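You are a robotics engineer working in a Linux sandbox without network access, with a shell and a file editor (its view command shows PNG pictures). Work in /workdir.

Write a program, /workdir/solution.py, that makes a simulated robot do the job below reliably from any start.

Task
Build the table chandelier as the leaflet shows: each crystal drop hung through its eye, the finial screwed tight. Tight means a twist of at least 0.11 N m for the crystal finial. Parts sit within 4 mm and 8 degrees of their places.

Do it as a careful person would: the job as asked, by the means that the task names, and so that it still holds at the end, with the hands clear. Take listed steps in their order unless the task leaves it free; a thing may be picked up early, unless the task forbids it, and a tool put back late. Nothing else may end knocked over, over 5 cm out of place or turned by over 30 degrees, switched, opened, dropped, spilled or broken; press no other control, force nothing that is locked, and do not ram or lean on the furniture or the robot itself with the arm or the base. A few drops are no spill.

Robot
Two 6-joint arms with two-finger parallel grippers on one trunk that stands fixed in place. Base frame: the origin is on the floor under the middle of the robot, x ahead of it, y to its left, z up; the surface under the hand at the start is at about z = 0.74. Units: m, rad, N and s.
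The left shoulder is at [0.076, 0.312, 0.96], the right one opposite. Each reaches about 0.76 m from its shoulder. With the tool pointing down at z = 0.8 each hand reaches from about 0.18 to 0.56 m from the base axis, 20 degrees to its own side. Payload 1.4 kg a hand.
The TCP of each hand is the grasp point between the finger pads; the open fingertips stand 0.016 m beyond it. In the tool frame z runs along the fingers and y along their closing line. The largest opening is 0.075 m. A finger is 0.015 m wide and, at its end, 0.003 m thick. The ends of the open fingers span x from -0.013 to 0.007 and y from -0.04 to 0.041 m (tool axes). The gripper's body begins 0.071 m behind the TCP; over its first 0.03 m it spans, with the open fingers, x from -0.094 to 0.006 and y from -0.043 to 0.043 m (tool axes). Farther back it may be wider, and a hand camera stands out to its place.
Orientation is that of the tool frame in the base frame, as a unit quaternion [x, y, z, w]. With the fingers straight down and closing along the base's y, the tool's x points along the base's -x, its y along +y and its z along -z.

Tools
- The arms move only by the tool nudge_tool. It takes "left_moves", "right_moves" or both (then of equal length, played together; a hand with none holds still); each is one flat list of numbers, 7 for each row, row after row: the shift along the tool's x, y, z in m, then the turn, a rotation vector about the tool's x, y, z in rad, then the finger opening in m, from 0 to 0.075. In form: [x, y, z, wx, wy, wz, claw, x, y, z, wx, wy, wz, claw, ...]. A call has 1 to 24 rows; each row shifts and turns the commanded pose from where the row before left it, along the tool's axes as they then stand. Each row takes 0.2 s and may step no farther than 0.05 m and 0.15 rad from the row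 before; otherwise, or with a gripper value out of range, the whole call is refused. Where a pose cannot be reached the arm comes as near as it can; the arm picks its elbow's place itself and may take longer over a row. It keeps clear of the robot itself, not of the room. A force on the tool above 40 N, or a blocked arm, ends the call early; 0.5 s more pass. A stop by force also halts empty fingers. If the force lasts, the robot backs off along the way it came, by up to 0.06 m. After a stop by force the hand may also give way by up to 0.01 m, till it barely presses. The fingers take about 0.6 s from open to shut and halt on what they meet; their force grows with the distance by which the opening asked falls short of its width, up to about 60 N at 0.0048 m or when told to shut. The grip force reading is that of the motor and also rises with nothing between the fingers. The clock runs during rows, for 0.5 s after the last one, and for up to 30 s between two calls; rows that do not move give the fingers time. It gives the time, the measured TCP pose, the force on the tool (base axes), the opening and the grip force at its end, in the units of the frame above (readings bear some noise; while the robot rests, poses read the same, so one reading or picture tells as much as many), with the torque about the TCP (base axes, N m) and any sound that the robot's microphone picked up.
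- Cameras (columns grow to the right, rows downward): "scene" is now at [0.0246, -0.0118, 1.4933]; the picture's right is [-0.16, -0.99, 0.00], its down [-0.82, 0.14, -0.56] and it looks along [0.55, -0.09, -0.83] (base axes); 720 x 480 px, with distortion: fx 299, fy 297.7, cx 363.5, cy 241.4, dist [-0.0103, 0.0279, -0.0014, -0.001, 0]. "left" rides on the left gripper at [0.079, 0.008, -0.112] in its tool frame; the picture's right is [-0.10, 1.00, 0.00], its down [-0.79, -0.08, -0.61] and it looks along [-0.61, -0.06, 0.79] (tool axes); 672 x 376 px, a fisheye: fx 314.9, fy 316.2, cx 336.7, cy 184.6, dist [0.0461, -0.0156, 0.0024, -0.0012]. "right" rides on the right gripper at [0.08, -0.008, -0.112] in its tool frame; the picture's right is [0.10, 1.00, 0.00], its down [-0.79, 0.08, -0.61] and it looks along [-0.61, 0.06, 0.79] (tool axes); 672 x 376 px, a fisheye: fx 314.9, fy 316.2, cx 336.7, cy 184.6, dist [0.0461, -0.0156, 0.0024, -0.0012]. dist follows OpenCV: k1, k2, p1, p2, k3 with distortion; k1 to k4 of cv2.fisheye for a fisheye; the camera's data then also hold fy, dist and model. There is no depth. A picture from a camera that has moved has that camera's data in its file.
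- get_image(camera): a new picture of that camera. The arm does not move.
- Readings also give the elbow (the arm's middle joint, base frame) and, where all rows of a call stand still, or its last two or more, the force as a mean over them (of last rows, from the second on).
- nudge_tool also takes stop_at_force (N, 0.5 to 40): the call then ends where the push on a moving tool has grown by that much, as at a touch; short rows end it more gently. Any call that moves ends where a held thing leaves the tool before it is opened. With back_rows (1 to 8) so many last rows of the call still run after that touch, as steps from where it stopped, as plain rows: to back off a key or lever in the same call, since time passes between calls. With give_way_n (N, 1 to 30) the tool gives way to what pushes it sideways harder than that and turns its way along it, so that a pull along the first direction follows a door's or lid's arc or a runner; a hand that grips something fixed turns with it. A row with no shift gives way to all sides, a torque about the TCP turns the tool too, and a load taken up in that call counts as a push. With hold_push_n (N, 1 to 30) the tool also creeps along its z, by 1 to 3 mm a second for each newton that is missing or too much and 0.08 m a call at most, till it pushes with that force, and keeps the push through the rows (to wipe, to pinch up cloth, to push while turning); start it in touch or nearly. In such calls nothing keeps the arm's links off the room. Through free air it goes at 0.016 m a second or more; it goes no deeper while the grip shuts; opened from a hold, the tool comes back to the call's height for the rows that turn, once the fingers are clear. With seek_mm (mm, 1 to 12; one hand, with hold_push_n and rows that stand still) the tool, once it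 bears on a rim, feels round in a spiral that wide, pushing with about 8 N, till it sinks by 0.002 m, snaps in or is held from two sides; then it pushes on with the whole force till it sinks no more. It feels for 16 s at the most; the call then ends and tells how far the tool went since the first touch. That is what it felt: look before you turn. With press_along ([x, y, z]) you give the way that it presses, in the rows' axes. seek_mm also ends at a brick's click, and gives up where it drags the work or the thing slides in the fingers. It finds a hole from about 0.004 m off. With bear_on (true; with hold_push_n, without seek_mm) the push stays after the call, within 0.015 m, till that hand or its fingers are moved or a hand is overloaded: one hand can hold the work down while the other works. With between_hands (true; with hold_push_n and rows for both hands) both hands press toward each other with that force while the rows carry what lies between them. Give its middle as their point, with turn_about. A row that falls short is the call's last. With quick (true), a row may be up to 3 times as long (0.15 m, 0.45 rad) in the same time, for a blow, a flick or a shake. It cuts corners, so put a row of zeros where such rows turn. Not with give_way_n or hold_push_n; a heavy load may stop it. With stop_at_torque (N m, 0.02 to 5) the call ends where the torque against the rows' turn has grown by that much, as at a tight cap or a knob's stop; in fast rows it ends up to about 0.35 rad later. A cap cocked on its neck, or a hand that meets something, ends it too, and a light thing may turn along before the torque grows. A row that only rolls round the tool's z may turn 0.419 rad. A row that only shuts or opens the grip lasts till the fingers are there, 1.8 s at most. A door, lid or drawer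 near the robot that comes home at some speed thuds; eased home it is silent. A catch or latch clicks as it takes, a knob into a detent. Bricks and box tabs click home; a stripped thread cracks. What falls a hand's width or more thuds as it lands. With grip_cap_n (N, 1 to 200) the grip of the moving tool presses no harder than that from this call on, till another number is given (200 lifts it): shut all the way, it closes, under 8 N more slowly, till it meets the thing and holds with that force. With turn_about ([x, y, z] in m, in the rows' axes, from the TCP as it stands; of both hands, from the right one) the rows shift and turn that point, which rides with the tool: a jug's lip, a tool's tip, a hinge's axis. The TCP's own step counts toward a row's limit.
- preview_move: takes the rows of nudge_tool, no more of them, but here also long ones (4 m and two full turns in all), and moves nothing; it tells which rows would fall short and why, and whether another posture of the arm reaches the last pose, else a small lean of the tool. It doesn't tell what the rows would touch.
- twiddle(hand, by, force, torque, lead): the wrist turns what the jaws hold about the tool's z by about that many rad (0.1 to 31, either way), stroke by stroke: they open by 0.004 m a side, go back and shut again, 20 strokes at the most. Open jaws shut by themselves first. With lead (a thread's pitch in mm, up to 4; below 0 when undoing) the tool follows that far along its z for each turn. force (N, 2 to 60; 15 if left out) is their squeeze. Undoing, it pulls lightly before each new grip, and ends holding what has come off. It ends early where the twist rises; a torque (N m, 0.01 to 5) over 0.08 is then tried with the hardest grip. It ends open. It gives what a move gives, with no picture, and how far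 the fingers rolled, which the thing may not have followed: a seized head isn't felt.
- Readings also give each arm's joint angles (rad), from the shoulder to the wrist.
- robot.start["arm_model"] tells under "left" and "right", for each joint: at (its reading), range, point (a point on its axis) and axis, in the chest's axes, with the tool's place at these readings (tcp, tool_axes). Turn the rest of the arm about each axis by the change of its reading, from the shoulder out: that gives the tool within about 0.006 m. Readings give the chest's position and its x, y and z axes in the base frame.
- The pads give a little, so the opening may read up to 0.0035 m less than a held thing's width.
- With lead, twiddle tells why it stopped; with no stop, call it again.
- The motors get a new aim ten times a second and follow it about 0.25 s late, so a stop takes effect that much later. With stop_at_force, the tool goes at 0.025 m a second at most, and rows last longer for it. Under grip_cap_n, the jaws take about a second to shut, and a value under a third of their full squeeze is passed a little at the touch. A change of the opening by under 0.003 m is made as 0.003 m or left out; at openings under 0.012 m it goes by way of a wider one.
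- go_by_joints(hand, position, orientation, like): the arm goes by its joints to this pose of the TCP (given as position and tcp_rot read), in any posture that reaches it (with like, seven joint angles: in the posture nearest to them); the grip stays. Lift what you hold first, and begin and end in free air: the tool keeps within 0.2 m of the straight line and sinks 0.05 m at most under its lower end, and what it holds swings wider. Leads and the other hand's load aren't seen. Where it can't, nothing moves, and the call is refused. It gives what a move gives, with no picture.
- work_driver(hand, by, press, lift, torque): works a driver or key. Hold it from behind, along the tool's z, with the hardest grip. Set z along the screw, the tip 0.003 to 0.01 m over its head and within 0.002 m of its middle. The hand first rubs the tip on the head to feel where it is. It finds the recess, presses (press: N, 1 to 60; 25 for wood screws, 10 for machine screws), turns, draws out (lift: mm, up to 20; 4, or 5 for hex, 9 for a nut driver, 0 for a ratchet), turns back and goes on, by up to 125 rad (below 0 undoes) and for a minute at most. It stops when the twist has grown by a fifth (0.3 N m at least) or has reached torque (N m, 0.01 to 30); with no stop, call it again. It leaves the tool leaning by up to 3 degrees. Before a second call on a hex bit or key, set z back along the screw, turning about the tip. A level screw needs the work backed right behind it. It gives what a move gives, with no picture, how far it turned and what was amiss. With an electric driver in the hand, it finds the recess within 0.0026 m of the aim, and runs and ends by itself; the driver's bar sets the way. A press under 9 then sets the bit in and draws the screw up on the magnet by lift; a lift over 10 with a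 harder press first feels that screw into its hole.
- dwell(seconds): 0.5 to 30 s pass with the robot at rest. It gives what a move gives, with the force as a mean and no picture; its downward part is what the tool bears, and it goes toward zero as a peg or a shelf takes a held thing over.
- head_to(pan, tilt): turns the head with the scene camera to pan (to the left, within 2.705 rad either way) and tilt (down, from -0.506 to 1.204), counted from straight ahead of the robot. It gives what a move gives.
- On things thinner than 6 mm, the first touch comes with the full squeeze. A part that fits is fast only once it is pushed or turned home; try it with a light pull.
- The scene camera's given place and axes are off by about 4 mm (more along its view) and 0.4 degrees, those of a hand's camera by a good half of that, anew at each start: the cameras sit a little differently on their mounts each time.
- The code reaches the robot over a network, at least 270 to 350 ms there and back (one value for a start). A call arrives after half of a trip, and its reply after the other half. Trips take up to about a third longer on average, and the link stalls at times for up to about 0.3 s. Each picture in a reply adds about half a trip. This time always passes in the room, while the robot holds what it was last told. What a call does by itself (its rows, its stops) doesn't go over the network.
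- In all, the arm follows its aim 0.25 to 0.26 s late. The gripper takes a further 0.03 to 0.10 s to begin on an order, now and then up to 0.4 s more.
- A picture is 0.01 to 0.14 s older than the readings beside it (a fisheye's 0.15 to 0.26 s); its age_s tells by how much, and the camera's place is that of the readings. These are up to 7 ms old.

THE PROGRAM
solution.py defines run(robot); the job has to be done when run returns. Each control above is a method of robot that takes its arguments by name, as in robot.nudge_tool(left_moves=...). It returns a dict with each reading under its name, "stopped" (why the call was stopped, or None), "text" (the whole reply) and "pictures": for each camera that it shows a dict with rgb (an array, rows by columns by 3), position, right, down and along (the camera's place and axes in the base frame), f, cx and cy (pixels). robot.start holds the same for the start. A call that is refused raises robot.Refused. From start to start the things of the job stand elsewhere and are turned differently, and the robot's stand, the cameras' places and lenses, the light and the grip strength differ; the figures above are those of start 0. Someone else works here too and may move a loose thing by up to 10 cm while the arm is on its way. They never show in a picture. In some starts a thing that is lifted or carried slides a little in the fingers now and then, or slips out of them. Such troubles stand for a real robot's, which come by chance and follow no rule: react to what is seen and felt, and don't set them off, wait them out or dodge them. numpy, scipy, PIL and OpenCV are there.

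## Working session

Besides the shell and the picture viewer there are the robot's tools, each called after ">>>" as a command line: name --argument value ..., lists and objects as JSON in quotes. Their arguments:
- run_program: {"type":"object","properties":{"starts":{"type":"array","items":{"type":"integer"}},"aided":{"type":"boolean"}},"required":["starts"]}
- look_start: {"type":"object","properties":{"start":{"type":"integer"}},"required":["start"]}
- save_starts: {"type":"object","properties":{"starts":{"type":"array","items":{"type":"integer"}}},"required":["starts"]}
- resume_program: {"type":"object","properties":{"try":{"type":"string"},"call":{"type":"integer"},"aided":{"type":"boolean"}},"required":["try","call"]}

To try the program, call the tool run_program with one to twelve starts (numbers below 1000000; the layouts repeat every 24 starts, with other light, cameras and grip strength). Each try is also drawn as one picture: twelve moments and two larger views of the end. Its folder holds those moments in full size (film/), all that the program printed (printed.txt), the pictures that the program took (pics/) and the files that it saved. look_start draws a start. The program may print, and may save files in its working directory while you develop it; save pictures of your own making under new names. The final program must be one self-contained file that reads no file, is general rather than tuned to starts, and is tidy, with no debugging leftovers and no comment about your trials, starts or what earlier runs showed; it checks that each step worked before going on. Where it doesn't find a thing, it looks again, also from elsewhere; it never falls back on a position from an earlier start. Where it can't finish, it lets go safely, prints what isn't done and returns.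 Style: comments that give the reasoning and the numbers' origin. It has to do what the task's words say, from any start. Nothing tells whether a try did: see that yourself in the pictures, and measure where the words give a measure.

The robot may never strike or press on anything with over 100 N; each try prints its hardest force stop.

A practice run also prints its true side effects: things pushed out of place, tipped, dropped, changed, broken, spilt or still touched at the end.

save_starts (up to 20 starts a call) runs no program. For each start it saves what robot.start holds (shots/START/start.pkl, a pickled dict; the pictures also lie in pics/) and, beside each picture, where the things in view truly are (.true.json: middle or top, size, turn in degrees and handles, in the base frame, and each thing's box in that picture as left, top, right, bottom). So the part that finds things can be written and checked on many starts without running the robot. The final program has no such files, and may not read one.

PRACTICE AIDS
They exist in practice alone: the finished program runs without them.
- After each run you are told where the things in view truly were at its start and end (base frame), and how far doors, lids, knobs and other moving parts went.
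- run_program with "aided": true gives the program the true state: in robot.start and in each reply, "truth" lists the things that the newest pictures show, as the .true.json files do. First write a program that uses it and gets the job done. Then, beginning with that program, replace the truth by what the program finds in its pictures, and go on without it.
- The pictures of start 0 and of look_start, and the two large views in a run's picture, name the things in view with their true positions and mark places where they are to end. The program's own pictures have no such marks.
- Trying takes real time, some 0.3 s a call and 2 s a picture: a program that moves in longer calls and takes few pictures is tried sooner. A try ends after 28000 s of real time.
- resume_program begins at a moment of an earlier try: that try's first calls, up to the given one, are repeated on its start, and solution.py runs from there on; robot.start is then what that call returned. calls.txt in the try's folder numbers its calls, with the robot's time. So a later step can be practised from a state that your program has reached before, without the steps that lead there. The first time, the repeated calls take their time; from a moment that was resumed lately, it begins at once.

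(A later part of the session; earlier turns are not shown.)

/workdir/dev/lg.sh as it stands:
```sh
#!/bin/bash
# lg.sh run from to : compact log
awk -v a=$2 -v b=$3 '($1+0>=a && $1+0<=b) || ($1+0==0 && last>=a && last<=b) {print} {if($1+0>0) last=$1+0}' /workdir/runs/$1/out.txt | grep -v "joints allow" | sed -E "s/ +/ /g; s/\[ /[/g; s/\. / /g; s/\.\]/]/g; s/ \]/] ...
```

>>> run_program --starts '[1,8,0,4,6,19]' --aided true

```text
start 1: the program ran to its end; ended at 1809 s after 761 calls; force stops 0; side effects: none; picture: runs/026_start1/film.png
truly, at the start (base frame, m): chandelier foot middle [0.512, -0.128, 0.835], turned -90.0 degrees; large star middle [0.573, -0.344, 0.759], turned -41.0 degrees; crystal spacer middle [0.489, -0.44, 0.775], turned -86.0 degrees; small star middle [0.442, -0.334, 0.759], turned -41.0 degrees; clear crystal drop middle [0.623, 0.128, 0.804], turned -116.0 degrees; clear crystal drop middle [0.604, 0.088, 0.804], turned -116.0 degrees; clear crystal drop middle [0.585, 0.048, 0.804], turned -116.0 degrees; clear crystal drop middle [0.566, 0.009, 0.804], turned -116.0 degrees; pink crystal drop middle [0.556, 0.16, 0.796], turned -116.0 degrees; pink crystal drop middle [0.537, 0.121, 0.796], turned -116.0 degrees; pink crystal drop middle [0.517, 0.081, 0.796], turned -116.0 degrees; pink crystal drop middle [0.498, 0.041, 0.796], turned -116.0 degrees; purple crystal drop middle [0.488, 0.193, 0.788], turned -116.0 degrees; purple crystal drop middle [0.469, 0.153, 0.788], turned -116.0 degrees; purple crystal drop middle [0.45, 0.114, 0.788], turned -116.0 degrees; purple crystal drop middle [0.431, 0.074, 0.788], turned -116.0 degrees
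truly, at the end (base frame, m): chandelier foot middle [0.368, -0.06, 0.835], turned -126.0 degrees; large star middle [0.367, -0.06, 0.844], turned -35.0 degrees; crystal spacer middle [0.367, -0.06, 0.878], turned -37.0 degrees; small star middle [0.367, -0.06, 0.912], turned -36.0 degrees; clear crystal drop middle [0.43, -0.104, 0.816], turned 173.0 degrees; clear crystal drop middle [0.324, -0.123, 0.816], turned -117.0 degrees; clear crystal drop middle [0.41, 0.001, 0.816], turned -155.0 degrees; clear crystal drop middle [0.305, -0.018, 0.816], turned -146.0 degrees; pink crystal drop middle [0.377, -0.114, 0.824], turned -106.0 degrees; pink crystal drop middle [0.42, -0.051, 0.824], turned 145.0 degrees; pink crystal drop middle [0.315, -0.07, 0.824], turned -156.0 degrees; pink crystal drop middle [0.358, -0.008, 0.824], turned -152.0 degrees; purple crystal drop middle [0.344, -0.091, 0.9], turned 162.0 degrees; purple crystal drop middle [0.389, -0.03, 0.9], turned 175.0 degrees; purple crystal drop middle [0.397, -0.083, 0.9], turned -135.0 degrees; purple crystal drop middle [0.336, -0.038, 0.9], turned -131.0 degrees
The chandelier is built.
END ok calls 761 pics 158 t 1808.7 cpu 82

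start 8: the program ran to its end; ended at 1754 s after 714 calls; force stops 0; side effects: none; picture: runs/026_start8/film.png
truly, at the start (base frame, m): chandelier foot middle [0.468, 0.005, 0.835], turned -15.0 degrees; large star middle [0.503, -0.228, 0.759], turned -26.0 degrees; crystal spacer middle [0.447, -0.343, 0.775], turned -71.0 degrees; small star middle [0.374, -0.254, 0.759], turned -26.0 degrees; clear crystal drop middle [0.589, 0.294, 0.804], turned -114.0 degrees; clear crystal drop middle [0.571, 0.253, 0.804], turned -114.0 degrees; clear crystal drop middle [0.553, 0.213, 0.804], turned -114.0 degrees; clear crystal drop middle [0.535, 0.173, 0.804], turned -114.0 degrees; pink crystal drop middle [0.521, 0.324, 0.796], turned -114.0 degrees; pink crystal drop middle [0.503, 0.284, 0.796], turned -114.0 degrees; pink crystal drop middle [0.485, 0.244, 0.796], turned -114.0 degrees; pink crystal drop middle [0.467, 0.204, 0.796], turned -114.0 degrees; purple crystal drop middle [0.452, 0.355, 0.788], turned -114.0 degrees; purple crystal drop middle [0.434, 0.315, 0.788], turned -114.0 degrees; purple crystal drop middle [0.416, 0.275, 0.788], turned -114.0 degrees; purple crystal drop middle [0.398, 0.235, 0.788], turned -114.0 degrees
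truly, at the end (base frame, m): chandelier foot middle [0.321, -0.032, 0.835], turned -60.0 degrees; large star middle [0.321, -0.032, 0.844], turned 32.0 degrees; crystal spacer middle [0.321, -0.032, 0.878], turned -39.0 degrees; small star middle [0.321, -0.032, 0.912], turned -58.0 degrees; clear crystal drop middle [0.257, -0.072, 0.816], turned 112.0 degrees; clear crystal drop middle [0.362, -0.097, 0.816], turned -164.0 degrees; clear crystal drop middle [0.385, 0.008, 0.816], turned -179.0 degrees; clear crystal drop middle [0.281, 0.031, 0.816], turned -179.0 degrees; pink crystal drop middle [0.269, -0.019, 0.824], turned -139.0 degrees; pink crystal drop middle [0.374, -0.044, 0.824], turned -126.0 degrees; pink crystal drop middle [0.31, -0.085, 0.824], turned 154.0 degrees; pink crystal drop middle [0.332, 0.02, 0.824], turned 162.0 degrees; purple crystal drop middle [0.289, -0.052, 0.9], turned 121.0 degrees; purple crystal drop middle [0.352, -0.012, 0.9], turned 131.0 degrees; purple crystal drop middle [0.34, -0.065, 0.9], turned 172.0 degrees; purple crystal drop middle [0.3, -0.001, 0.9], turned 180.0 degrees
The chandelier is built.
END ok calls 714 pics 151 t 1753.4 cpu 75

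start 0: the program ran to its end; ended at 1794 s after 757 calls; force stops 0; side effects: none; picture: runs/026_start0/film.png
truly, at the start (base frame, m): chandelier foot middle [0.541, -0.086, 0.835], turned -37.0 degrees; large star middle [0.5, -0.308, 0.759], turned -45.0 degrees; crystal spacer middle [0.41, -0.398, 0.775], turned -90.0 degrees; small star middle [0.37, -0.29, 0.759], turned -45.0 degrees; clear crystal drop middle [0.568, 0.218, 0.804], turned -100.0 degrees; clear crystal drop middle [0.56, 0.175, 0.804], turned -100.0 degrees; clear crystal drop middle [0.553, 0.131, 0.804], turned -100.0 degrees; clear crystal drop middle [0.545, 0.088, 0.804], turned -100.0 degrees; pink crystal drop middle [0.494, 0.231, 0.796], turned -100.0 degrees; pink crystal drop middle [0.486, 0.188, 0.796], turned -100.0 degrees; pink crystal drop middle [0.479, 0.144, 0.796], turned -100.0 degrees; pink crystal drop middle [0.471, 0.101, 0.796], turned -100.0 degrees; purple crystal drop middle [0.42, 0.244, 0.788], turned -100.0 degrees; purple crystal drop middle [0.413, 0.2, 0.788], turned -100.0 degrees; purple crystal drop middle [0.405, 0.157, 0.788], turned -100.0 degrees; purple crystal drop middle [0.397, 0.114, 0.788], turned -100.0 degrees
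truly, at the end (base frame, m): chandelier foot middle [0.32, -0.023, 0.835], turned -102.0 degrees; large star middle [0.321, -0.024, 0.844], turned -11.0 degrees; crystal spacer middle [0.321, -0.024, 0.878], turned -95.0 degrees; small star middle [0.32, -0.024, 0.912], turned -102.0 degrees; clear crystal drop middle [0.246, -0.01, 0.816], turned 116.0 degrees; clear crystal drop middle [0.394, -0.038, 0.816], turned 148.0 degrees; clear crystal drop middle [0.334, 0.051, 0.816], turned 162.0 degrees; clear crystal drop middle [0.306, -0.099, 0.816], turned 170.0 degrees; pink crystal drop middle [0.35, -0.069, 0.824], turned 169.0 degrees; pink crystal drop middle [0.276, -0.055, 0.824], turned 138.0 degrees; pink crystal drop middle [0.29, 0.02, 0.824], turned 148.0 degrees; pink crystal drop middle [0.364, 0.006, 0.824], turned 146.0 degrees; purple crystal drop middle [0.283, -0.017, 0.9], turned 109.0 degrees; purple crystal drop middle [0.357, -0.032, 0.9], turned 139.0 degrees; purple crystal drop middle [0.313, -0.062, 0.9], turned 167.0 degrees; purple crystal drop middle [0.327, 0.013, 0.9], turned 172.0 degrees
The chandelier is built.
END ok calls 757 pics 158 t 1793.5 cpu 85

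start 4: the program ran to its end; ended at 1438 s after 597 calls; force stops 0; side effects: none; picture: runs/026_start4/film.png
truly, at the start (base frame, m): chandelier foot middle [0.593, 0.012, 0.835], turned -127.0 degrees; large star middle [0.616, -0.249, 0.759], turned -41.0 degrees; crystal spacer middle [0.533, -0.346, 0.775], turned -86.0 degrees; small star middle [0.485, -0.241, 0.759], turned -41.0 degrees; clear crystal drop middle [0.613, 0.345, 0.804], turned -79.0 degrees; clear crystal drop middle [0.621, 0.302, 0.804], turned -79.0 degrees; clear crystal drop middle [0.63, 0.258, 0.804], turned -79.0 degrees; clear crystal drop middle [0.638, 0.215, 0.804], turned -79.0 degrees; pink crystal drop middle [0.54, 0.331, 0.796], turned -79.0 degrees; pink crystal drop middle [0.548, 0.288, 0.796], turned -79.0 degrees; pink crystal drop middle [0.556, 0.245, 0.796], turned -79.0 degrees; pink crystal drop middle [0.564, 0.201, 0.796], turned -79.0 degrees; purple crystal drop middle [0.466, 0.317, 0.788], turned -79.0 degrees; purple crystal drop middle [0.474, 0.274, 0.788], turned -79.0 degrees; purple crystal drop middle [0.482, 0.231, 0.788], turned -79.0 degrees; purple crystal drop middle [0.49, 0.188, 0.788], turned -79.0 degrees
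truly, at the end (base frame, m): chandelier foot middle [0.417, -0.056, 0.835], turned -118.0 degrees; large star middle [0.417, -0.056, 0.844], turned -25.0 degrees; crystal spacer middle [0.418, -0.057, 0.878], turned -46.0 degrees; small star middle [0.417, -0.057, 0.912], turned -27.0 degrees; clear crystal drop middle [0.486, -0.089, 0.816], turned -148.0 degrees; clear crystal drop middle [0.385, -0.125, 0.816], turned -75.0 degrees; clear crystal drop middle [0.45, 0.013, 0.816], turned -133.0 degrees; clear crystal drop middle [0.349, -0.024, 0.816], turned -117.0 degrees; pink crystal drop middle [0.436, -0.107, 0.824], turned -82.0 degrees; pink crystal drop middle [0.468, -0.037, 0.824], turned -174.0 degrees; pink crystal drop middle [0.367, -0.075, 0.824], turned -84.0 degrees; pink crystal drop middle [0.399, -0.006, 0.824], turned -131.0 degrees; purple crystal drop middle [0.452, -0.073, 0.9], turned -124.0 degrees; purple crystal drop middle [0.401, -0.091, 0.9], turned -123.0 degrees; purple crystal drop middle [0.434, -0.022, 0.9], turned -146.0 degrees; purple crystal drop middle [0.384, -0.039, 0.9], turned -117.0 degrees
Trouble with the finial: the finial is not where it was believed to be
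Trouble with the finial: the finial is not where it was believed to be
Trouble with the finial: the right hand cannot take the finial to its place
Trouble with the finial: the right hand cannot take the finial to its place
Trouble with the finial: the right hand cannot take the finial to its place
Trouble with the finial: the right hand cannot take the finial to its place
Trouble with the finial: the right hand cannot take the finial to its place
Trouble with the finial: the right hand cannot take the finial to its place
Gave up: the finial could not be put in place
Not done: the finial is not in place; the finial is not tight
END ok calls 597 pics 167 t 1437.3 cpu 135

start 6: the program ran to its end; ended at 1491 s after 649 calls; force stops 0; side effects: none; picture: runs/026_start6/film.png
truly, at the start (base frame, m): chandelier foot middle [0.572, 0.004, 0.835], turned -15.0 degrees; large star middle [0.571, -0.248, 0.759], turned -40.0 degrees; crystal spacer middle [0.489, -0.346, 0.775], turned -85.0 degrees; small star middle [0.44, -0.241, 0.759], turned -40.0 degrees; clear crystal drop middle [0.565, 0.287, 0.804], turned -101.0 degrees; clear crystal drop middle [0.557, 0.244, 0.804], turned -101.0 degrees; clear crystal drop middle [0.548, 0.201, 0.804], turned -101.0 degrees; clear crystal drop middle [0.54, 0.157, 0.804], turned -101.0 degrees; pink crystal drop middle [0.492, 0.301, 0.796], turned -101.0 degrees; pink crystal drop middle [0.483, 0.258, 0.796], turned -101.0 degrees; pink crystal drop middle [0.475, 0.215, 0.796], turned -101.0 degrees; pink crystal drop middle [0.466, 0.172, 0.796], turned -101.0 degrees; purple crystal drop middle [0.418, 0.316, 0.788], turned -101.0 degrees; purple crystal drop middle [0.41, 0.272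, 0.788], turned -101.0 degrees; purple crystal drop middle [0.401, 0.229, 0.788], turned -101.0 degrees; purple crystal drop middle [0.393, 0.186, 0.788], turned -101.0 degrees
truly, at the end (base frame, m): chandelier foot middle [0.371, -0.04, 0.835], turned -30.0 degrees; large star middle [0.371, -0.04, 0.844], turned -31.0 degrees; crystal spacer middle [0.372, -0.04, 0.878], turned -36.0 degrees; small star middle [0.372, -0.04, 0.912], turned -27.0 degrees; clear crystal drop middle [0.436, -0.079, 0.816], turned -141.0 degrees; clear crystal drop middle [0.332, -0.106, 0.816], turned 179.0 degrees; clear crystal drop middle [0.41, 0.024, 0.816], turned -140.0 degrees; clear crystal drop middle [0.306, -0.002, 0.816], turned -129.0 degrees; pink crystal drop middle [0.423, -0.027, 0.824], turned -101.0 degrees; pink crystal drop middle [0.384, -0.092, 0.824], turned -172.0 degrees; pink crystal drop middle [0.319, -0.054, 0.824], turned -152.0 degrees; pink crystal drop middle [0.358, 0.011, 0.824], turned -148.0 degrees; purple crystal drop middle [0.354, -0.074, 0.9], turned 170.0 degrees; purple crystal drop middle [0.406, -0.058, 0.9], turned -147.0 degrees; purple crystal drop middle [0.389, -0.007, 0.9], turned -166.0 degrees; purple crystal drop middle [0.339, -0.023, 0.9], turned -125.0 degrees
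Trouble with the finial: the fingers missed the finial
Trouble with the finial: the fingers missed the finial
Trouble with the finial: the fingers missed the finial
Trouble with the finial: the right arm was stopped: stopped in row 5 (right hand): the held thing left the tooTrouble with the finial: the right arm was stopped: stopped in row 8 (right hand): the held thing left the tooTrouble with the finial: the fingers missed the finial
Trouble with the finial: the fingers missed the finial
Trouble with the finial: the fingers missed the finial
Gave up: the finial could not be put in place
Not done: the finial is not in place; the finial is not tight
END ok calls 649 pics 163 t 1491.2 cpu 86

start 19: the program ran to its end; ended at 1777 s after 730 calls; force stops 0; side effects: none; picture: runs/026_start19/film.png
truly, at the start (base frame, m): chandelier foot middle [0.534, -0.054, 0.835], turned -105.0 degrees; large star middle [0.593, -0.278, 0.759], turned -38.0 degrees; crystal spacer middle [0.514, -0.378, 0.775], turned -83.0 degrees; small star middle [0.462, -0.275, 0.759], turned -38.0 degrees; clear crystal drop middle [0.557, 0.27, 0.804], turned -83.0 degrees; clear crystal drop middle [0.562, 0.226, 0.804], turned -83.0 degrees; clear crystal drop middle [0.567, 0.182, 0.804], turned -83.0 degrees; clear crystal drop middle [0.572, 0.138, 0.804], turned -83.0 degrees; pink crystal drop middle [0.482, 0.261, 0.796], turned -83.0 degrees; pink crystal drop middle [0.487, 0.217, 0.796], turned -83.0 degrees; pink crystal drop middle [0.492, 0.173, 0.796], turned -83.0 degrees; pink crystal drop middle [0.498, 0.13, 0.796], turned -83.0 degrees; purple crystal drop middle [0.408, 0.252, 0.788], turned -83.0 degrees; purple crystal drop middle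 [0.413, 0.208, 0.788], turned -83.0 degrees; purple crystal drop middle [0.418, 0.164, 0.788], turned -83.0 degrees; purple crystal drop middle [0.423, 0.121, 0.788], turned -83.0 degrees
truly, at the end (base frame, m): chandelier foot middle [0.414, -0.055, 0.835], turned -120.0 degrees; large star middle [0.414, -0.055, 0.844], turned -29.0 degrees; crystal spacer middle [0.414, -0.055, 0.878], turned -39.0 degrees; small star middle [0.414, -0.055, 0.912], turned -30.0 degrees; clear crystal drop middle [0.48, -0.093, 0.816], turned -150.0 degrees; clear crystal drop middle [0.377, -0.122, 0.816], turned -91.0 degrees; clear crystal drop middle [0.451, 0.01, 0.816], turned -131.0 degrees; clear crystal drop middle [0.348, -0.018, 0.816], turned -121.0 degrees; pink crystal drop middle [0.429, -0.108, 0.824], turned -90.0 degrees; pink crystal drop middle [0.466, -0.041, 0.824], turned -160.0 degrees; pink crystal drop middle [0.363, -0.07, 0.824], turned -94.0 degrees; pink crystal drop middle [0.4, -0.004, 0.824], turned -130.0 degrees; purple crystal drop middle [0.395, -0.088, 0.9], turned -160.0 degrees; purple crystal drop middle [0.447, -0.075, 0.9], turned -111.0 degrees; purple crystal drop middle [0.432, -0.022, 0.9], turned -136.0 degrees; purple crystal drop middle [0.381, -0.036, 0.9], turned -110.0 degrees
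The chandelier is built.
END ok calls 730 pics 156 t 1777.0 cpu 78
```

View /workdir/runs/026_start1/film.png

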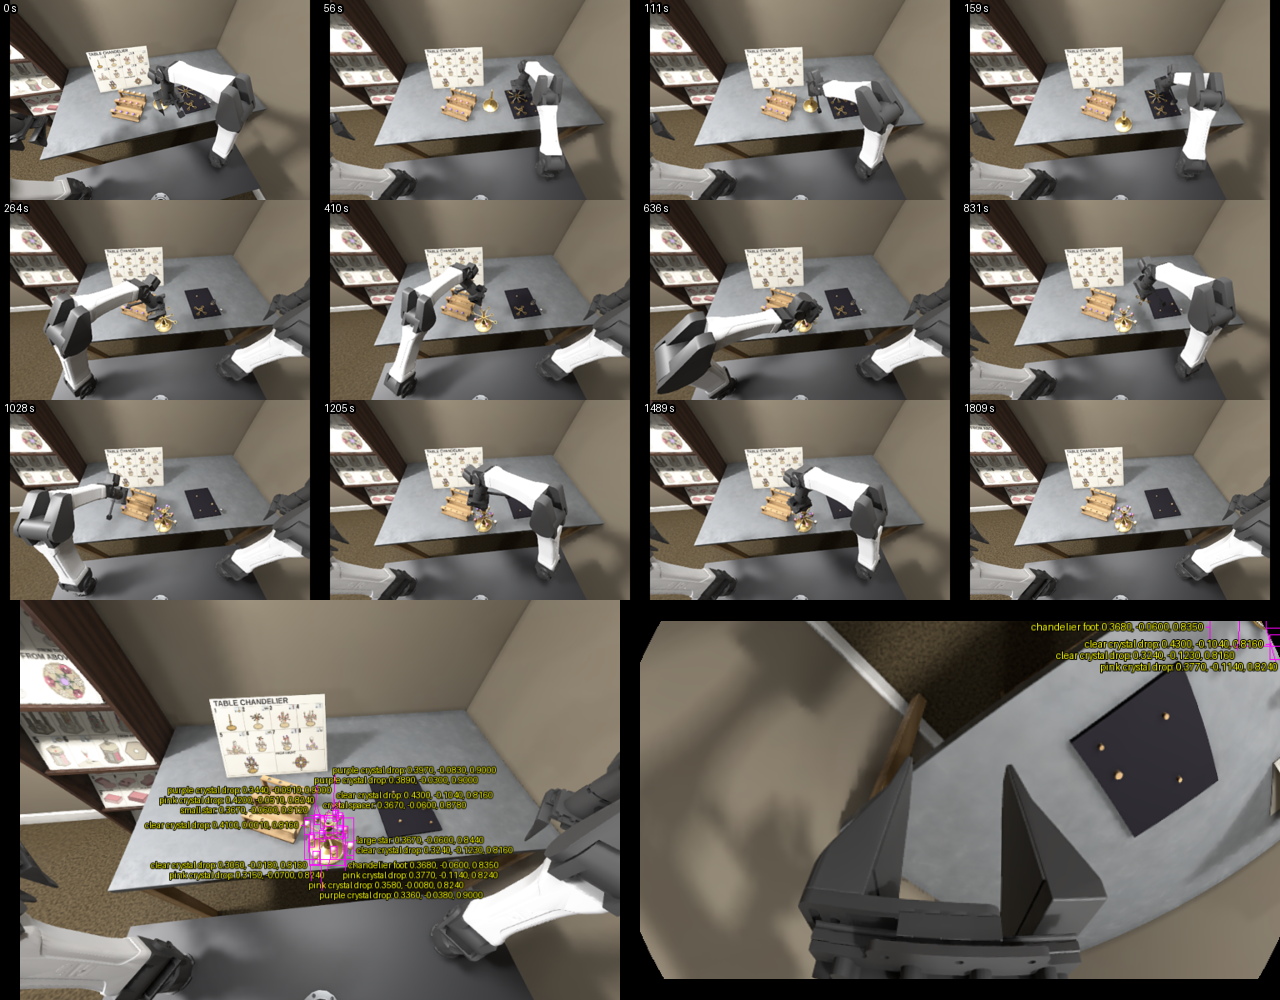

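```bash
cd /workdir && grep -n "DONE\|STUDY\|Trouble\|SURVEY\|plan finial\|WITHDRAW" runs/026_start4/out.txt | cut -c1-220 | tail -40; ls runs/026_start4 | tr '\n' ' '
```

```text
676: 472 1119.7 plan finial [ 91. -31.] cpu 72
696: 492 1165.6 plan finial [ 1. 20.] cpu 74
742:Trouble with the finial: the finial is not where it was believed to be
743: 522 1229.0 WITHDRAW left None 0.0295
744: 523 1230.8 WITHDRAW right None 0.0468
750: 528 1240.8 SURVEY 0.3460000000000002 [('foot', [418.0, -50.0, 740.0], 65), ('large star', [418.0, -50.0, 833.0], -24), ('small star', [419.0, -50.0, 901.0], -26), ('spacer', [419.0, -50.0, 876.0], 45), ('finial', [4
761: 535 1264.4 plan finial [34. 20.] cpu 82
779:Trouble with the finial: the finial is not where it was believed to be
780: 544 1283.9 WITHDRAW left None 0.0295
781: 545 1285.7 WITHDRAW right None 0.0468
788: 550 1295.7 SURVEY 0.3460000000000002 [('foot', [417.0, -51.0, 740.0], 64), ('large star', [417.0, -51.0, 833.0], -25), ('small star', [418.0, -51.0, 901.0], -27), ('spacer', [418.0, -52.0, 876.0], 44), ('finial', [4
795: 557 1312.3 STUDY finial [ 431.3 -183.   758. ] False [417.3 -51.1 949.8] tilt 0 dir 169 share 0.43
803: 563 1327.0 STUDY finial [ 561.3 -177.   758. ] False [417.2 -51.1 949.8] tilt 0 dir 161 share 0.13
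811: 569 1348.2 STUDY finial [417.3 -51.  758. ] False [417.3 -51.3 949.9] tilt 0 dir 164 share 0.38
819: 576 1367.9 STUDY finial [ 417.3 -141.   758. ] False [417.3 -51.3 949.9] tilt 0 dir 169 share 0.33
827: 583 1387.1 STUDY finial [507.3 -51.  758. ] True [459.8 -37.4 746.3] tilt 0 dir 0 share 0.59
829: 583 1387.1 plan finial False cpu 112
830:Trouble with the finial: the right hand cannot take the finial to its place
831: 583 1387.1 WITHDRAW left None 0.0295
832: 584 1394.7 WITHDRAW right None 0.0468
833: 585 1395.7 plan finial False cpu 117
834:Trouble with the finial: the right hand cannot take the finial to its place
835: 585 1395.7 WITHDRAW left None 0.0295
836: 586 1401.2 WITHDRAW right None 0.0468
837: 587 1402.2 plan finial False cpu 121
838:Trouble with the finial: the right hand cannot take the finial to its place
839: 587 1402.2 WITHDRAW left None 0.0295
840: 588 1407.8 WITHDRAW right None 0.0468
841: 589 1408.8 plan finial False cpu 126
842:Trouble with the finial: the right hand cannot take the finial to its place
843: 589 1408.8 WITHDRAW left None 0.0295
844: 590 1414.4 WITHDRAW right None 0.0468
845: 591 1415.5 plan finial False cpu 130
846:Trouble with the finial: the right hand cannot take the finial to its place
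847: 591 1415.5 WITHDRAW left None 0.0295
848: 592 1420.8 WITHDRAW right None 0.0468
849: 593 1421.9 plan finial False cpu 134
850:Trouble with the finial: the right hand cannot take the finial to its place
852: 593 1421.9 WITHDRAW left None 0.0295
853: 594 1427.3 WITHDRAW right None 0.0468
calls.txt ck_129.pkl ck_154.pkl ck_177.pkl ck_207.pkl ck_231.pkl ck_254.pkl ck_277.pkl ck_310.pkl ck_341.pkl ck_365.pkl ck_398.pkl ck_422.pkl ck_449.pkl ck_470.pkl ck_85.pkl dbg.pkl film film.png out.txt pics printed.txt solution.py study_26.pkl study_557.pkl study_563.pkl study_569.pkl study_576.pkl study_583.pkl 
```

```bash
cd /workdir && W=170 dev/lg.sh 026_start4 470 545
```

```text
 470 1109.9 see 470_left small star 0.75 40/90 sd [0.9 0.9 1] d [0.4 0.4 0.2] [-0.2 0.3 -0.1]
 470 1109.9 see 470_left foot 1.00 8/30 sd [0.8 0.8 0.6] d [-0.3 -0.6 0.2] [0 0 -0.1]
 470 1109.9 see 470_left purple drop 0.79 27/34 sd [0.8 0.8 0.7] d [1 0.4 0.7] [-0.1 -0.1 0.2]
 470 1109.9 truth [('large ', [417, -56, 844], -25.0, 0), ('small ', [418, -56, 912], -27.0, 0)]
 470 1109.9 == checkpoint 470
 470 1109.9 DONE purple drop
 471 1115.4 mv l 14 at [481 307 973] [-4 23] err [0.4 -0.4 -0.1] [0 0.1 -0] w 0.00 tw 0.01
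 472 1119.7 mv l 14 at [220 530 1000] [45 0] err [-0.4 -0.6 0.1] [-0.1 -0.1 0.1] w 0.00 tw 0.03
 472 1119.7 plan finial [91 -31] cpu 72
 473 1122.1 claw r (0.0464,) -> 0.0464 0.0
 475 1130.3 mv r 19 at [449 -427 802] [91 -31] err [-1.6 1.2 -2] [0.3 0.3 -0.1] w 0.00 tw -0.00
 476 1130.3 see 476_right finial 0.70 53/76 sd [3.3 2.5 1.8] d [-0.6 0.8 1.1] [-1.2 -1.2 1.7]
 477 1132.8 mv r 2 at [449 -427 803] [91 -33] err [0 -0.1 -0.5] [0.2 -0.2 -0.3] w 0.00 tw 0.04
 478 1135.7 mv r 7 at [449 -427 758] [93 -33] err [0.3 -0.7 1.7] [0 -0.2 -0.2] w 0.00 tw -0.05
 479 1135.7 see 479_right finial 0.65 64/98 sd [0.8 0.7 1.5] d [0.9 -1.4 1.9] [2.8 -0.3 -0.4]
 480 1138.6 claw r (0, 25) -> 0.0288 22.1
 481 1142.5 mv r 12 at [448 -427 794] [92 -33] err [0.5 -0.8 1] [0 -0.3 -0.1] w 0.40 tw -0.08
 482 1142.5 see 482_right see_load 0.65 46/99 sd [0.5 1 1] d [0.8 0.1 0.8] [1.3 0 -0]
 483 1148.1 mv r 15 at [447 -372 817] [39 13] err [1.3 -1.9 2] [-0.3 -0.4 -0.3] w 0.38 tw -0.01
 484 1152.6 mv r 15 at [456 -289 804] [0 54] err [-0.3 -2.5 -1.1] [-0.3 -0.1 -0.4] w 0.37 tw 0.10
 485 1152.6 see 485_right mat 1.00 270/270 sd [1.3 1 1.6] d [0.1 -0.1 0] [-0.1 0 0]
 485 1152.6 see 485_right see_load 0.74 52/98 sd [1 0.5 1] d [-0.6 -0.1 -0] [-0.1 -2.7 0.1]
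 486 1155.5 mv r 4 at [456 -290 786] [0 52] err [-1.6 -0.5 -0.9] [0 0.2 -0.1] w 0.37 tw -0.02
 487 1157.4 mv r 2 at [456 -290 786] [0 53] err [0.3 -0.5 0.3] [-0.1 -0.1 0] w 0.37 tw 0.02
 488 1160.5 mv r 8 at [456 -290 778] [0 52] err [0.1 -0.2 1] [0 -0.1 -0.1] w 0.37 tw -0.05
 490 1162.7 claw r (0.0464,) -> 0.0468 0.0
 491 1165.6 mv r 7 at [456 -290 824] [0 52] err [1.4 0.2 2.7] [0 -0.4 0] w 0.00 tw 0.01
 492 1165.6 see 492_right finial 0.81 74/91 sd [2.5 2.5 1] d [-0.6 0.3 -0.3] [0 0 0.8]
 492 1165.6 plan finial [1 20] cpu 74
 493 1167.3 claw r (0.0464,) -> 0.0468 0.1
 494 1170.5 mv r 6 at [458 -290 826] [1 20] err [0.3 1 0.2] [-0.1 0 -0] w 0.00 tw 0.01
 495 1170.5 see 495_right finial 0.88 63/72 sd [1.6 1 0.9] d [0.7 0.9 0.4] [0 -0.1 1]
 496 1174.0 mv r 7 at [459 -290 781] [2 20] err [-1.1 0.7 -0.5] [0 0 0.1] w 0.00 tw 0.02
 497 1174.0 see 497_right finial 0.70 64/92 sd [1 0.6 0.8] d [-0.1 0.3 0.3] [0 0 -0.4]
 498 1176.5 mv r 2 at [459 -290 781] [1 20] err [-0.6 -0.7 0] [0 0.2 0] w 0.00 tw -0.01
 499 1178.4 mv r 2 at [458 -290 781] [1 20] err [-0.3 -0.1 -0.2] [0 0 -0.1] w 0.00 tw 0.04
 500 1180.2 mv r 2 at [459 -290 781] [1 20] err [-0.6 0 0] [0 0.2 -0] w 0.00 tw 0.04
 501 1182.9 claw r (0, 25) -> 0.0288 21.9
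 502 1186.8 mv r 12 at [458 -290 816] [1 20] err [1.2 0.2 1.7] [0 -0.3 0] w 0.40 tw -0.02
 503 1186.8 see 503_right see_load 0.72 46/92 sd [1 0.5 1] d [-0.3 0.1 0.1] [-0.8 -2 -0.1]
 504 1191.5 mv r 11 at [476 -148 932] [20 19] err [1.3 -0.5 0.8] [0 -0.2 0.1] w 0.40 tw -0.00
 505 1195.1 mv r 11 at [415 -53 984] [34 18] err [-1.2 1.6 -0.1] [-0.1 -0.1 0.2] w 0.40 tw 0.01
 506 1195.1 see 506_right foot 0.00 0/3 sd [1.2 1.1 0.9] d [0 0 0] [0 0 0]
 506 1195.1 see 506_right small star 0.78 49/63 sd [1 1 0.9] d [0.1 0.5 0.6] [0 -0.2 0.1]
 507 1197.6 mv r 2 at [415 -52 969] [34 17] err [-1 0.5 -1.7] [-0.1 0.2 0.1] w 0.40 tw 0.04
 508 1199.6 mv r 2 at [415 -52 968] [34 17] err [-0.6 -0.2 -0.1] [0 0.1 0] w 0.40 tw -0.00
 509 1199.6 see 509_right foot 0.50 1/27 sd [0.9 0.8 0.7] d [-0.1 0.1 -0] [0 0 0]
 509 1199.6 see 509_right small star 0.72 43/60 sd [0.6 0.6 0.7] d [-0.4 0.7 0] [-0.1 0 -0]
 509 1199.6 see 509_right see_load 0.77 49/91 sd [0.9 0.7 1] d [0.5 0.2 -0.4] [0 0.8 -0]
 510 1202.2 mv r 2 at [415 -53 965] [34 18] err [0.1 0.1 -0] [0.1 -0.1 0] w 0.40 tw 0.01
 511 1205.7 mv r 10 at [414 -53 956] [34 21] err [1.1 1.6 3.9] [0.7 -0.5 -0.1] w 0.40 tw 0.00
 512 1208.6 mv r 7 at [414 -53 954] [34 21] err [1.5 1.4 5.3] [0.6 -0.6 -0.1] w 0.40 tw 0.01
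 514 1211.0 ! nudge_tool None heard: thud
 514 1211.0 claw r (0.0464,) -> 0.0468 0.0
 515 1213.8 mv r 7 at [415 -52 1006] [34 22] err [0.4 0.4 -0.4] [0.1 -0.1 0] w 0.00 tw -0.01
 516 1213.8 see 516_right small star 0.71 32/50 sd [0.8 0.8 0.9] d [-0.2 0.9 0.8] [0.1 -0.1 0.1]
 516 1213.8 see 516_right foot 0.00 0/48 sd [0.8 0.8 0.6] d [0 0 0] [0 0 0]
 516 1213.8 see 516_right finial 0.29 21/72 sd [0.8 0.8 0.7] d [-2.5 1.4 -0.5] [-0.1 0.3 -0.1]
 516 1213.8 see 516_right finial 0.32 24/74 sd [3.1 3.1 0.8] d [-7.4 -4.4 -0.6] [-0.1 -0.1 0.9]
 517 1218.3 mv r 7 at [401 -95 1029] [80 30] err [0.4 0.2 1.6] [0.1 -0.2 -0.1] w 0.00 tw -0.02
 518 1218.3 see 518_right small star 0.57 24/51 sd [1 1 1] d [0.6 0.1 0.3] [0.1 -0.1 0]
 518 1218.3 see 518_right foot 0.00 0/72 sd [1.4 1.2 0.9] d [0 0 0] [0 0 0]
 518 1218.3 see 518_right finial 0.40 23/58 sd [3.2 3.2 1.1] d [15.7 3.9 1.8] [0.1 -0.4 0.9]
 518 1218.3 see 518_right finial 0.41 24/58 sd [4.4 4.4 1.1] d [14 10.7 1.6] [0.1 0 -1.1]
 519 1224.8 mv r 12 at [373 -35 1029] [-10 30] err [-0.6 1.2 -0.3] [0.3 0 0.1] w 0.00 tw 0.02
 520 1224.8 see 520_right small star 0.78 35/47 sd [0.9 1 1] d [0.3 0.8 0.6] [0 -0.1 0.1]
 520 1224.8 see 520_right foot 0.00 0/70 sd [0.8 0.8 0.6] d [0 0 0] [0 0 0]
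 520 1224.8 see 520_right finial 0.23 14/62 sd [4.3 4.3 0.9] d [-7.4 -2 -0.3] [0 0.1 0.5]
 520 1224.8 see 520_right finial 0.26 16/61 sd [5.3 5.3 0.9] d [-6.9 -2.3 -0.2] [0.2 0 -0.3]
 521 1229.0 mv r 6 at [387 -61 1016] [35 30] err [0.6 1.5 1.8] [0.1 -0.4 0.1] w 0.00 tw 0.02
 522 1229.0 see 522_right small star 0.70 31/49 sd [0.9 0.9 1] d [0 -0.2 -0.2] [0 0 0]
 522 1229.0 see 522_right foot 0.00 0/11 sd [0.8 0.8 0.6] d [0 0 0] [0 0 0]
 522 1229.0 see 522_right finial 0.32 22/68 sd [5.3 5.3 0.9] d [-11.5 7.2 -0.4] [0 0 -1.1]
 522 1229.0 see 522_right finial 0.36 24/67 sd [6.1 6.1 1] d [-11.6 7 -0.5] [0.1 0.1 0.1]
Trouble with the finial: the finial is not where it was believed to be
 522 1229.0 WITHDRAW left None 0.0295
 523 1230.8 WITHDRAW right None 0.0468
 525 1235.8 mv r 11 at [401 -339 1003] [-3 16] err [-0.6 -2.4 -3.7] [-0.6 0.8 -0.2] w 0.00 tw 0.00
 526 1239.4 mv r 11 at [220 -530 1000] [-45 0] err [-2 0.8 -3.5] [0.5 0.8 -0.3] w 0.00 tw -0.02
 528 1240.8 see 528_scene mat 1.00 99/99 sd [5 5 0.3] d [-2 2.2 -0] [0 0 0]
 528 1240.8 see 528_scene rack 1.00 142/142 sd [5 5 0.3] d [1 2.2 -0] [0 0 0.1]
 528 1240.8 see 528_scene leaflet 0.82 120/147 sd [5 5 0.3] d [0 0 0.1] [0 0 -0]
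 528 1240.8 SURVEY 0.3460000000000002 [('foot', [418.0, -50.0, 740.0], 65), ('large star', [418.0, -50.0, 833.0], -24), ('small star', [419.0, -50.0, 901.0], -26), ('spac
 529 1249.2 mv r 12 at [377 -360 966] [23 15] err [1.1 -1 -3.2] [0.3 0.9 -0.2] w 0.00 tw -0.00
 530 1253.3 mv r 11 at [394 -140 949] [80 30] err [-0.2 0.2 -4.1] [-0.1 0.8 -0] w 0.00 tw 0.03
 531 1253.3 see 531_right foot 0.97 31/42 sd [7.3 7.2 1.1] d [0.5 -0.6 0.7] [0 -0.1 -0.3]
 531 1253.3 see 531_right large star 0.86 43/51 sd [0.8 1.1 1] d [-0.5 -0.1 0.5] [0.2 -0.5 -0.6]
 532 1259.8 mv r 12 at [328 -26 950] [-10 30] err [2.6 3.7 0.5] [1.1 -0.5 0.1] w 0.00 tw -0.02
 533 1259.8 see 533_right foot 1.00 27/36 sd [1.4 1.7 1.1] d [-0.2 -0.1 0.2] [0 0 -0]
 533 1259.8 see 533_right large star 0.98 53/55 sd [0.8 0.7 0.8] d [-0.1 -0.3 -0.5] [-0.2 0.3 0.2]
 534 1264.4 mv r 7 at [354 -85 985] [35 15] err [-0.8 -0.5 0.3] [0.3 0.1 -0.1] w 0.00 tw -0.00
 535 1264.4 see 535_right foot 0.63 22/47 sd [1.3 1.3 1] d [-0.2 0.3 0.1] [0 0 0]
 535 1264.4 see 535_right large star 0.91 40/44 sd [0.7 0.7 0.8] d [-0.4 -0.1 -0] [-0.1 0 0]
 535 1264.4 plan finial [34 20] cpu 82
 536 1266.2 claw r (0.0464,) -> 0.0468 0.1
 537 1268.7 mv r 4 at [415 -52 1001] [34 20] err [-1.2 1.1 -0.2] [0.4 0.1 -0.1] w 0.00 tw -0.04
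 538 1268.7 see 538_right foot 0.00 0/41 sd [1.1 1.1 0.8] d [0 0 0] [0 0 0]
 538 1268.7 see 538_right finial 0.27 20/73 sd [1 1 1] d [-2.6 2.5 -0.2] [0 0.2 0.3]
 538 1268.7 see 538_right finial 0.32 24/74 sd [3.2 3.2 1] d [-7.6 -3.1 -0.9] [0.1 0 -1.1]
 539 1273.3 mv r 7 at [401 -95 1029] [80 30] err [0.5 0.2 1.2] [0.1 -0.2 0.1] w 0.00 tw -0.02
 540 1273.3 see 540_right foot 0.00 0/73 sd [1.4 1.2 1] d [0 0 0] [0 0 0]
 540 1273.3 see 540_right finial 0.41 24/59 sd [3.2 3.2 1.1] d [15 6.8 2.1] [0 -0.2 -0.2]
 540 1273.3 see 540_right finial 0.41 24/59 sd [4.4 4.4 1.2] d [14.1 10.6 1.7] [0.1 0.1 0.7]
 541 1279.6 mv r 12 at [374 -35 1029] [-10 30] err [1 0.3 0.7] [0.3 0 -0.1] w 0.00 tw -0.03
 542 1279.6 see 542_right foot 0.00 0/73 sd [1.3 1.4 1] d [0 0 0] [0 0 0]
 542 1279.6 see 542_right finial 0.20 12/59 sd [4.4 4.4 1.2] d [4.3 -9.1 0.6] [0.2 0 0]
 542 1279.6 see 542_right finial 0.24 14/58 sd [5.3 5.3 1.2] d [7.1 -9.4 0.7] [0.2 -0.2 0.8]
 543 1283.9 mv r 6 at [388 -61 1016] [35 30] err [0.1 -0.2 2] [0 -0.2 -0] w 0.00 tw 0.04
 544 1283.9 see 544_right foot 0.00 0/31 sd [1.3 1.3 1] d [0 0 0] [0 0 0]
 544 1283.9 see 544_right finial 0.38 25/66 sd [5.3 5.3 1.3] d [-12.3 6.7 -0.6] [0.1 0.2 -0.2]
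 544 1283.9 see 544_right finial 0.39 26/66 sd [6.1 6.1 1.3] d [-12.3 6.7 -0.6] [0 0.2 -0.1]
Trouble with the finial: the finial is not where it was believed to be
 544 1283.9 WITHDRAW left None 0.0295
 545 1285.7 WITHDRAW right None 0.0468
```

```bash
cd /workdir && cat dev/v.py; ls runs/026_start4/pics | tail -30 | tr '\n' ' '
```

```text
# v.py run n1 n2 ... [s=scale] [c=cols] [b=x0,y0,x1,y1 (upright)] [o=0 no overlay]
import sys,glob,pickle,cv2,numpy as np
import os
if os.path.exists('/workdir/view/a.png'): os.remove('/workdir/view/a.png')
run=sys.argv[1]; opt=dict(a.split('=') for a in sys.argv[2:] if '=' in a); ns=[int(a) for a in sys.argv[2:] if '=' not in a]
S=float(opt.get('s',1.5)); F=pickle.load(open(f'/workdir/runs/{run}/dbg.pkl','rb'))['fits']; ims=[]
files=[f for f in sorted(glob.glob(f'/workdir/runs/{run}/pics/*.png'),key=lambda f:int(f.split('/')[-1].split('_')[0])) if not f.split('/')[-1].startswith('000')]
calls=[int(l.split()[0]) for l in open(f'/workdir/runs/{run}/calls.txt') if 'get_image' in l]
idx=dict(zip(calls[::-1],files[::-1]))
for n in ns:
    f=[idx[n]] if n in idx else []
    if not f: print('no',n); continue
    f=f[-1]; im=cv2.imread(f); im=(255*(im/255)**float(opt.get('g',0.75))).astype(np.uint8); H,W=im.shape[:2]; hand='scene' not in f
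    if hand: im=im[::-1,::-1].copy()
    b=[int(x) for x in opt['b'].split(',')] if 'b' in opt else [0,0,W,H]
    im=cv2.resize(im[b[1]:b[3],b[0]:b[2]],None,fx=S,fy=S,interpolation=cv2.INTER_CUBIC)
    if opt.get('o','1')!='0':
        for name,thing,share,p,e in F:
            if int(name.split('_')[0])==n:
                p=p.astype(float); p=np.array([W-1,H-1])-p if hand else p
                for u,v in (p-b[:2]+0.5)*S-0.5: cv2.circle(im,(int(u*8),int(v*8)),6,(0,255,0) if share>0.6 else (0,0,255),-1,cv2.LINE_AA,3)
    cv2.putText(im,str(n),(4,16),0,0.6,(0,255,255),2); ims.append(im)
cols=int(opt.get('c',2)); H=max(i.shape[0] for i in ims);W=max(i.shape[1] for i in ims)
ims=[cv2.copyMakeBorder(i,0,H-i.shape[0],0,W-i.shape[1],0) for i in ims]
while len(ims)%cols: ims.append(np.zeros_like(ims[0]))
cv2.imwrite('/workdir/view/a.png',np.vstack([np.hstack(ims[i:i+cols]) for i in range(0,len(ims),cols)]))
609_right.json 609_right.png 611_right.json 611_right.png 613_right.json 613_right.png 615_right.json 615_right.png 617_right.json 617_right.png 619_right.json 619_right.png 621_right.json 621_right.png 623_right.json 623_right.png 625_right.json 625_right.png 628_right.json 628_right.png 630_right.json 630_right.png 633_right.json 633_right.png 636_right.json 636_right.png 638_right.json 638_right.png 640_right.json 640_right.png 
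```

```bash
cd /workdir && python dev/v.py 026_start4 503 506 509 516 518 520 s=1.6 c=3 b=200,60,480,330
```

```text
(no output)
```

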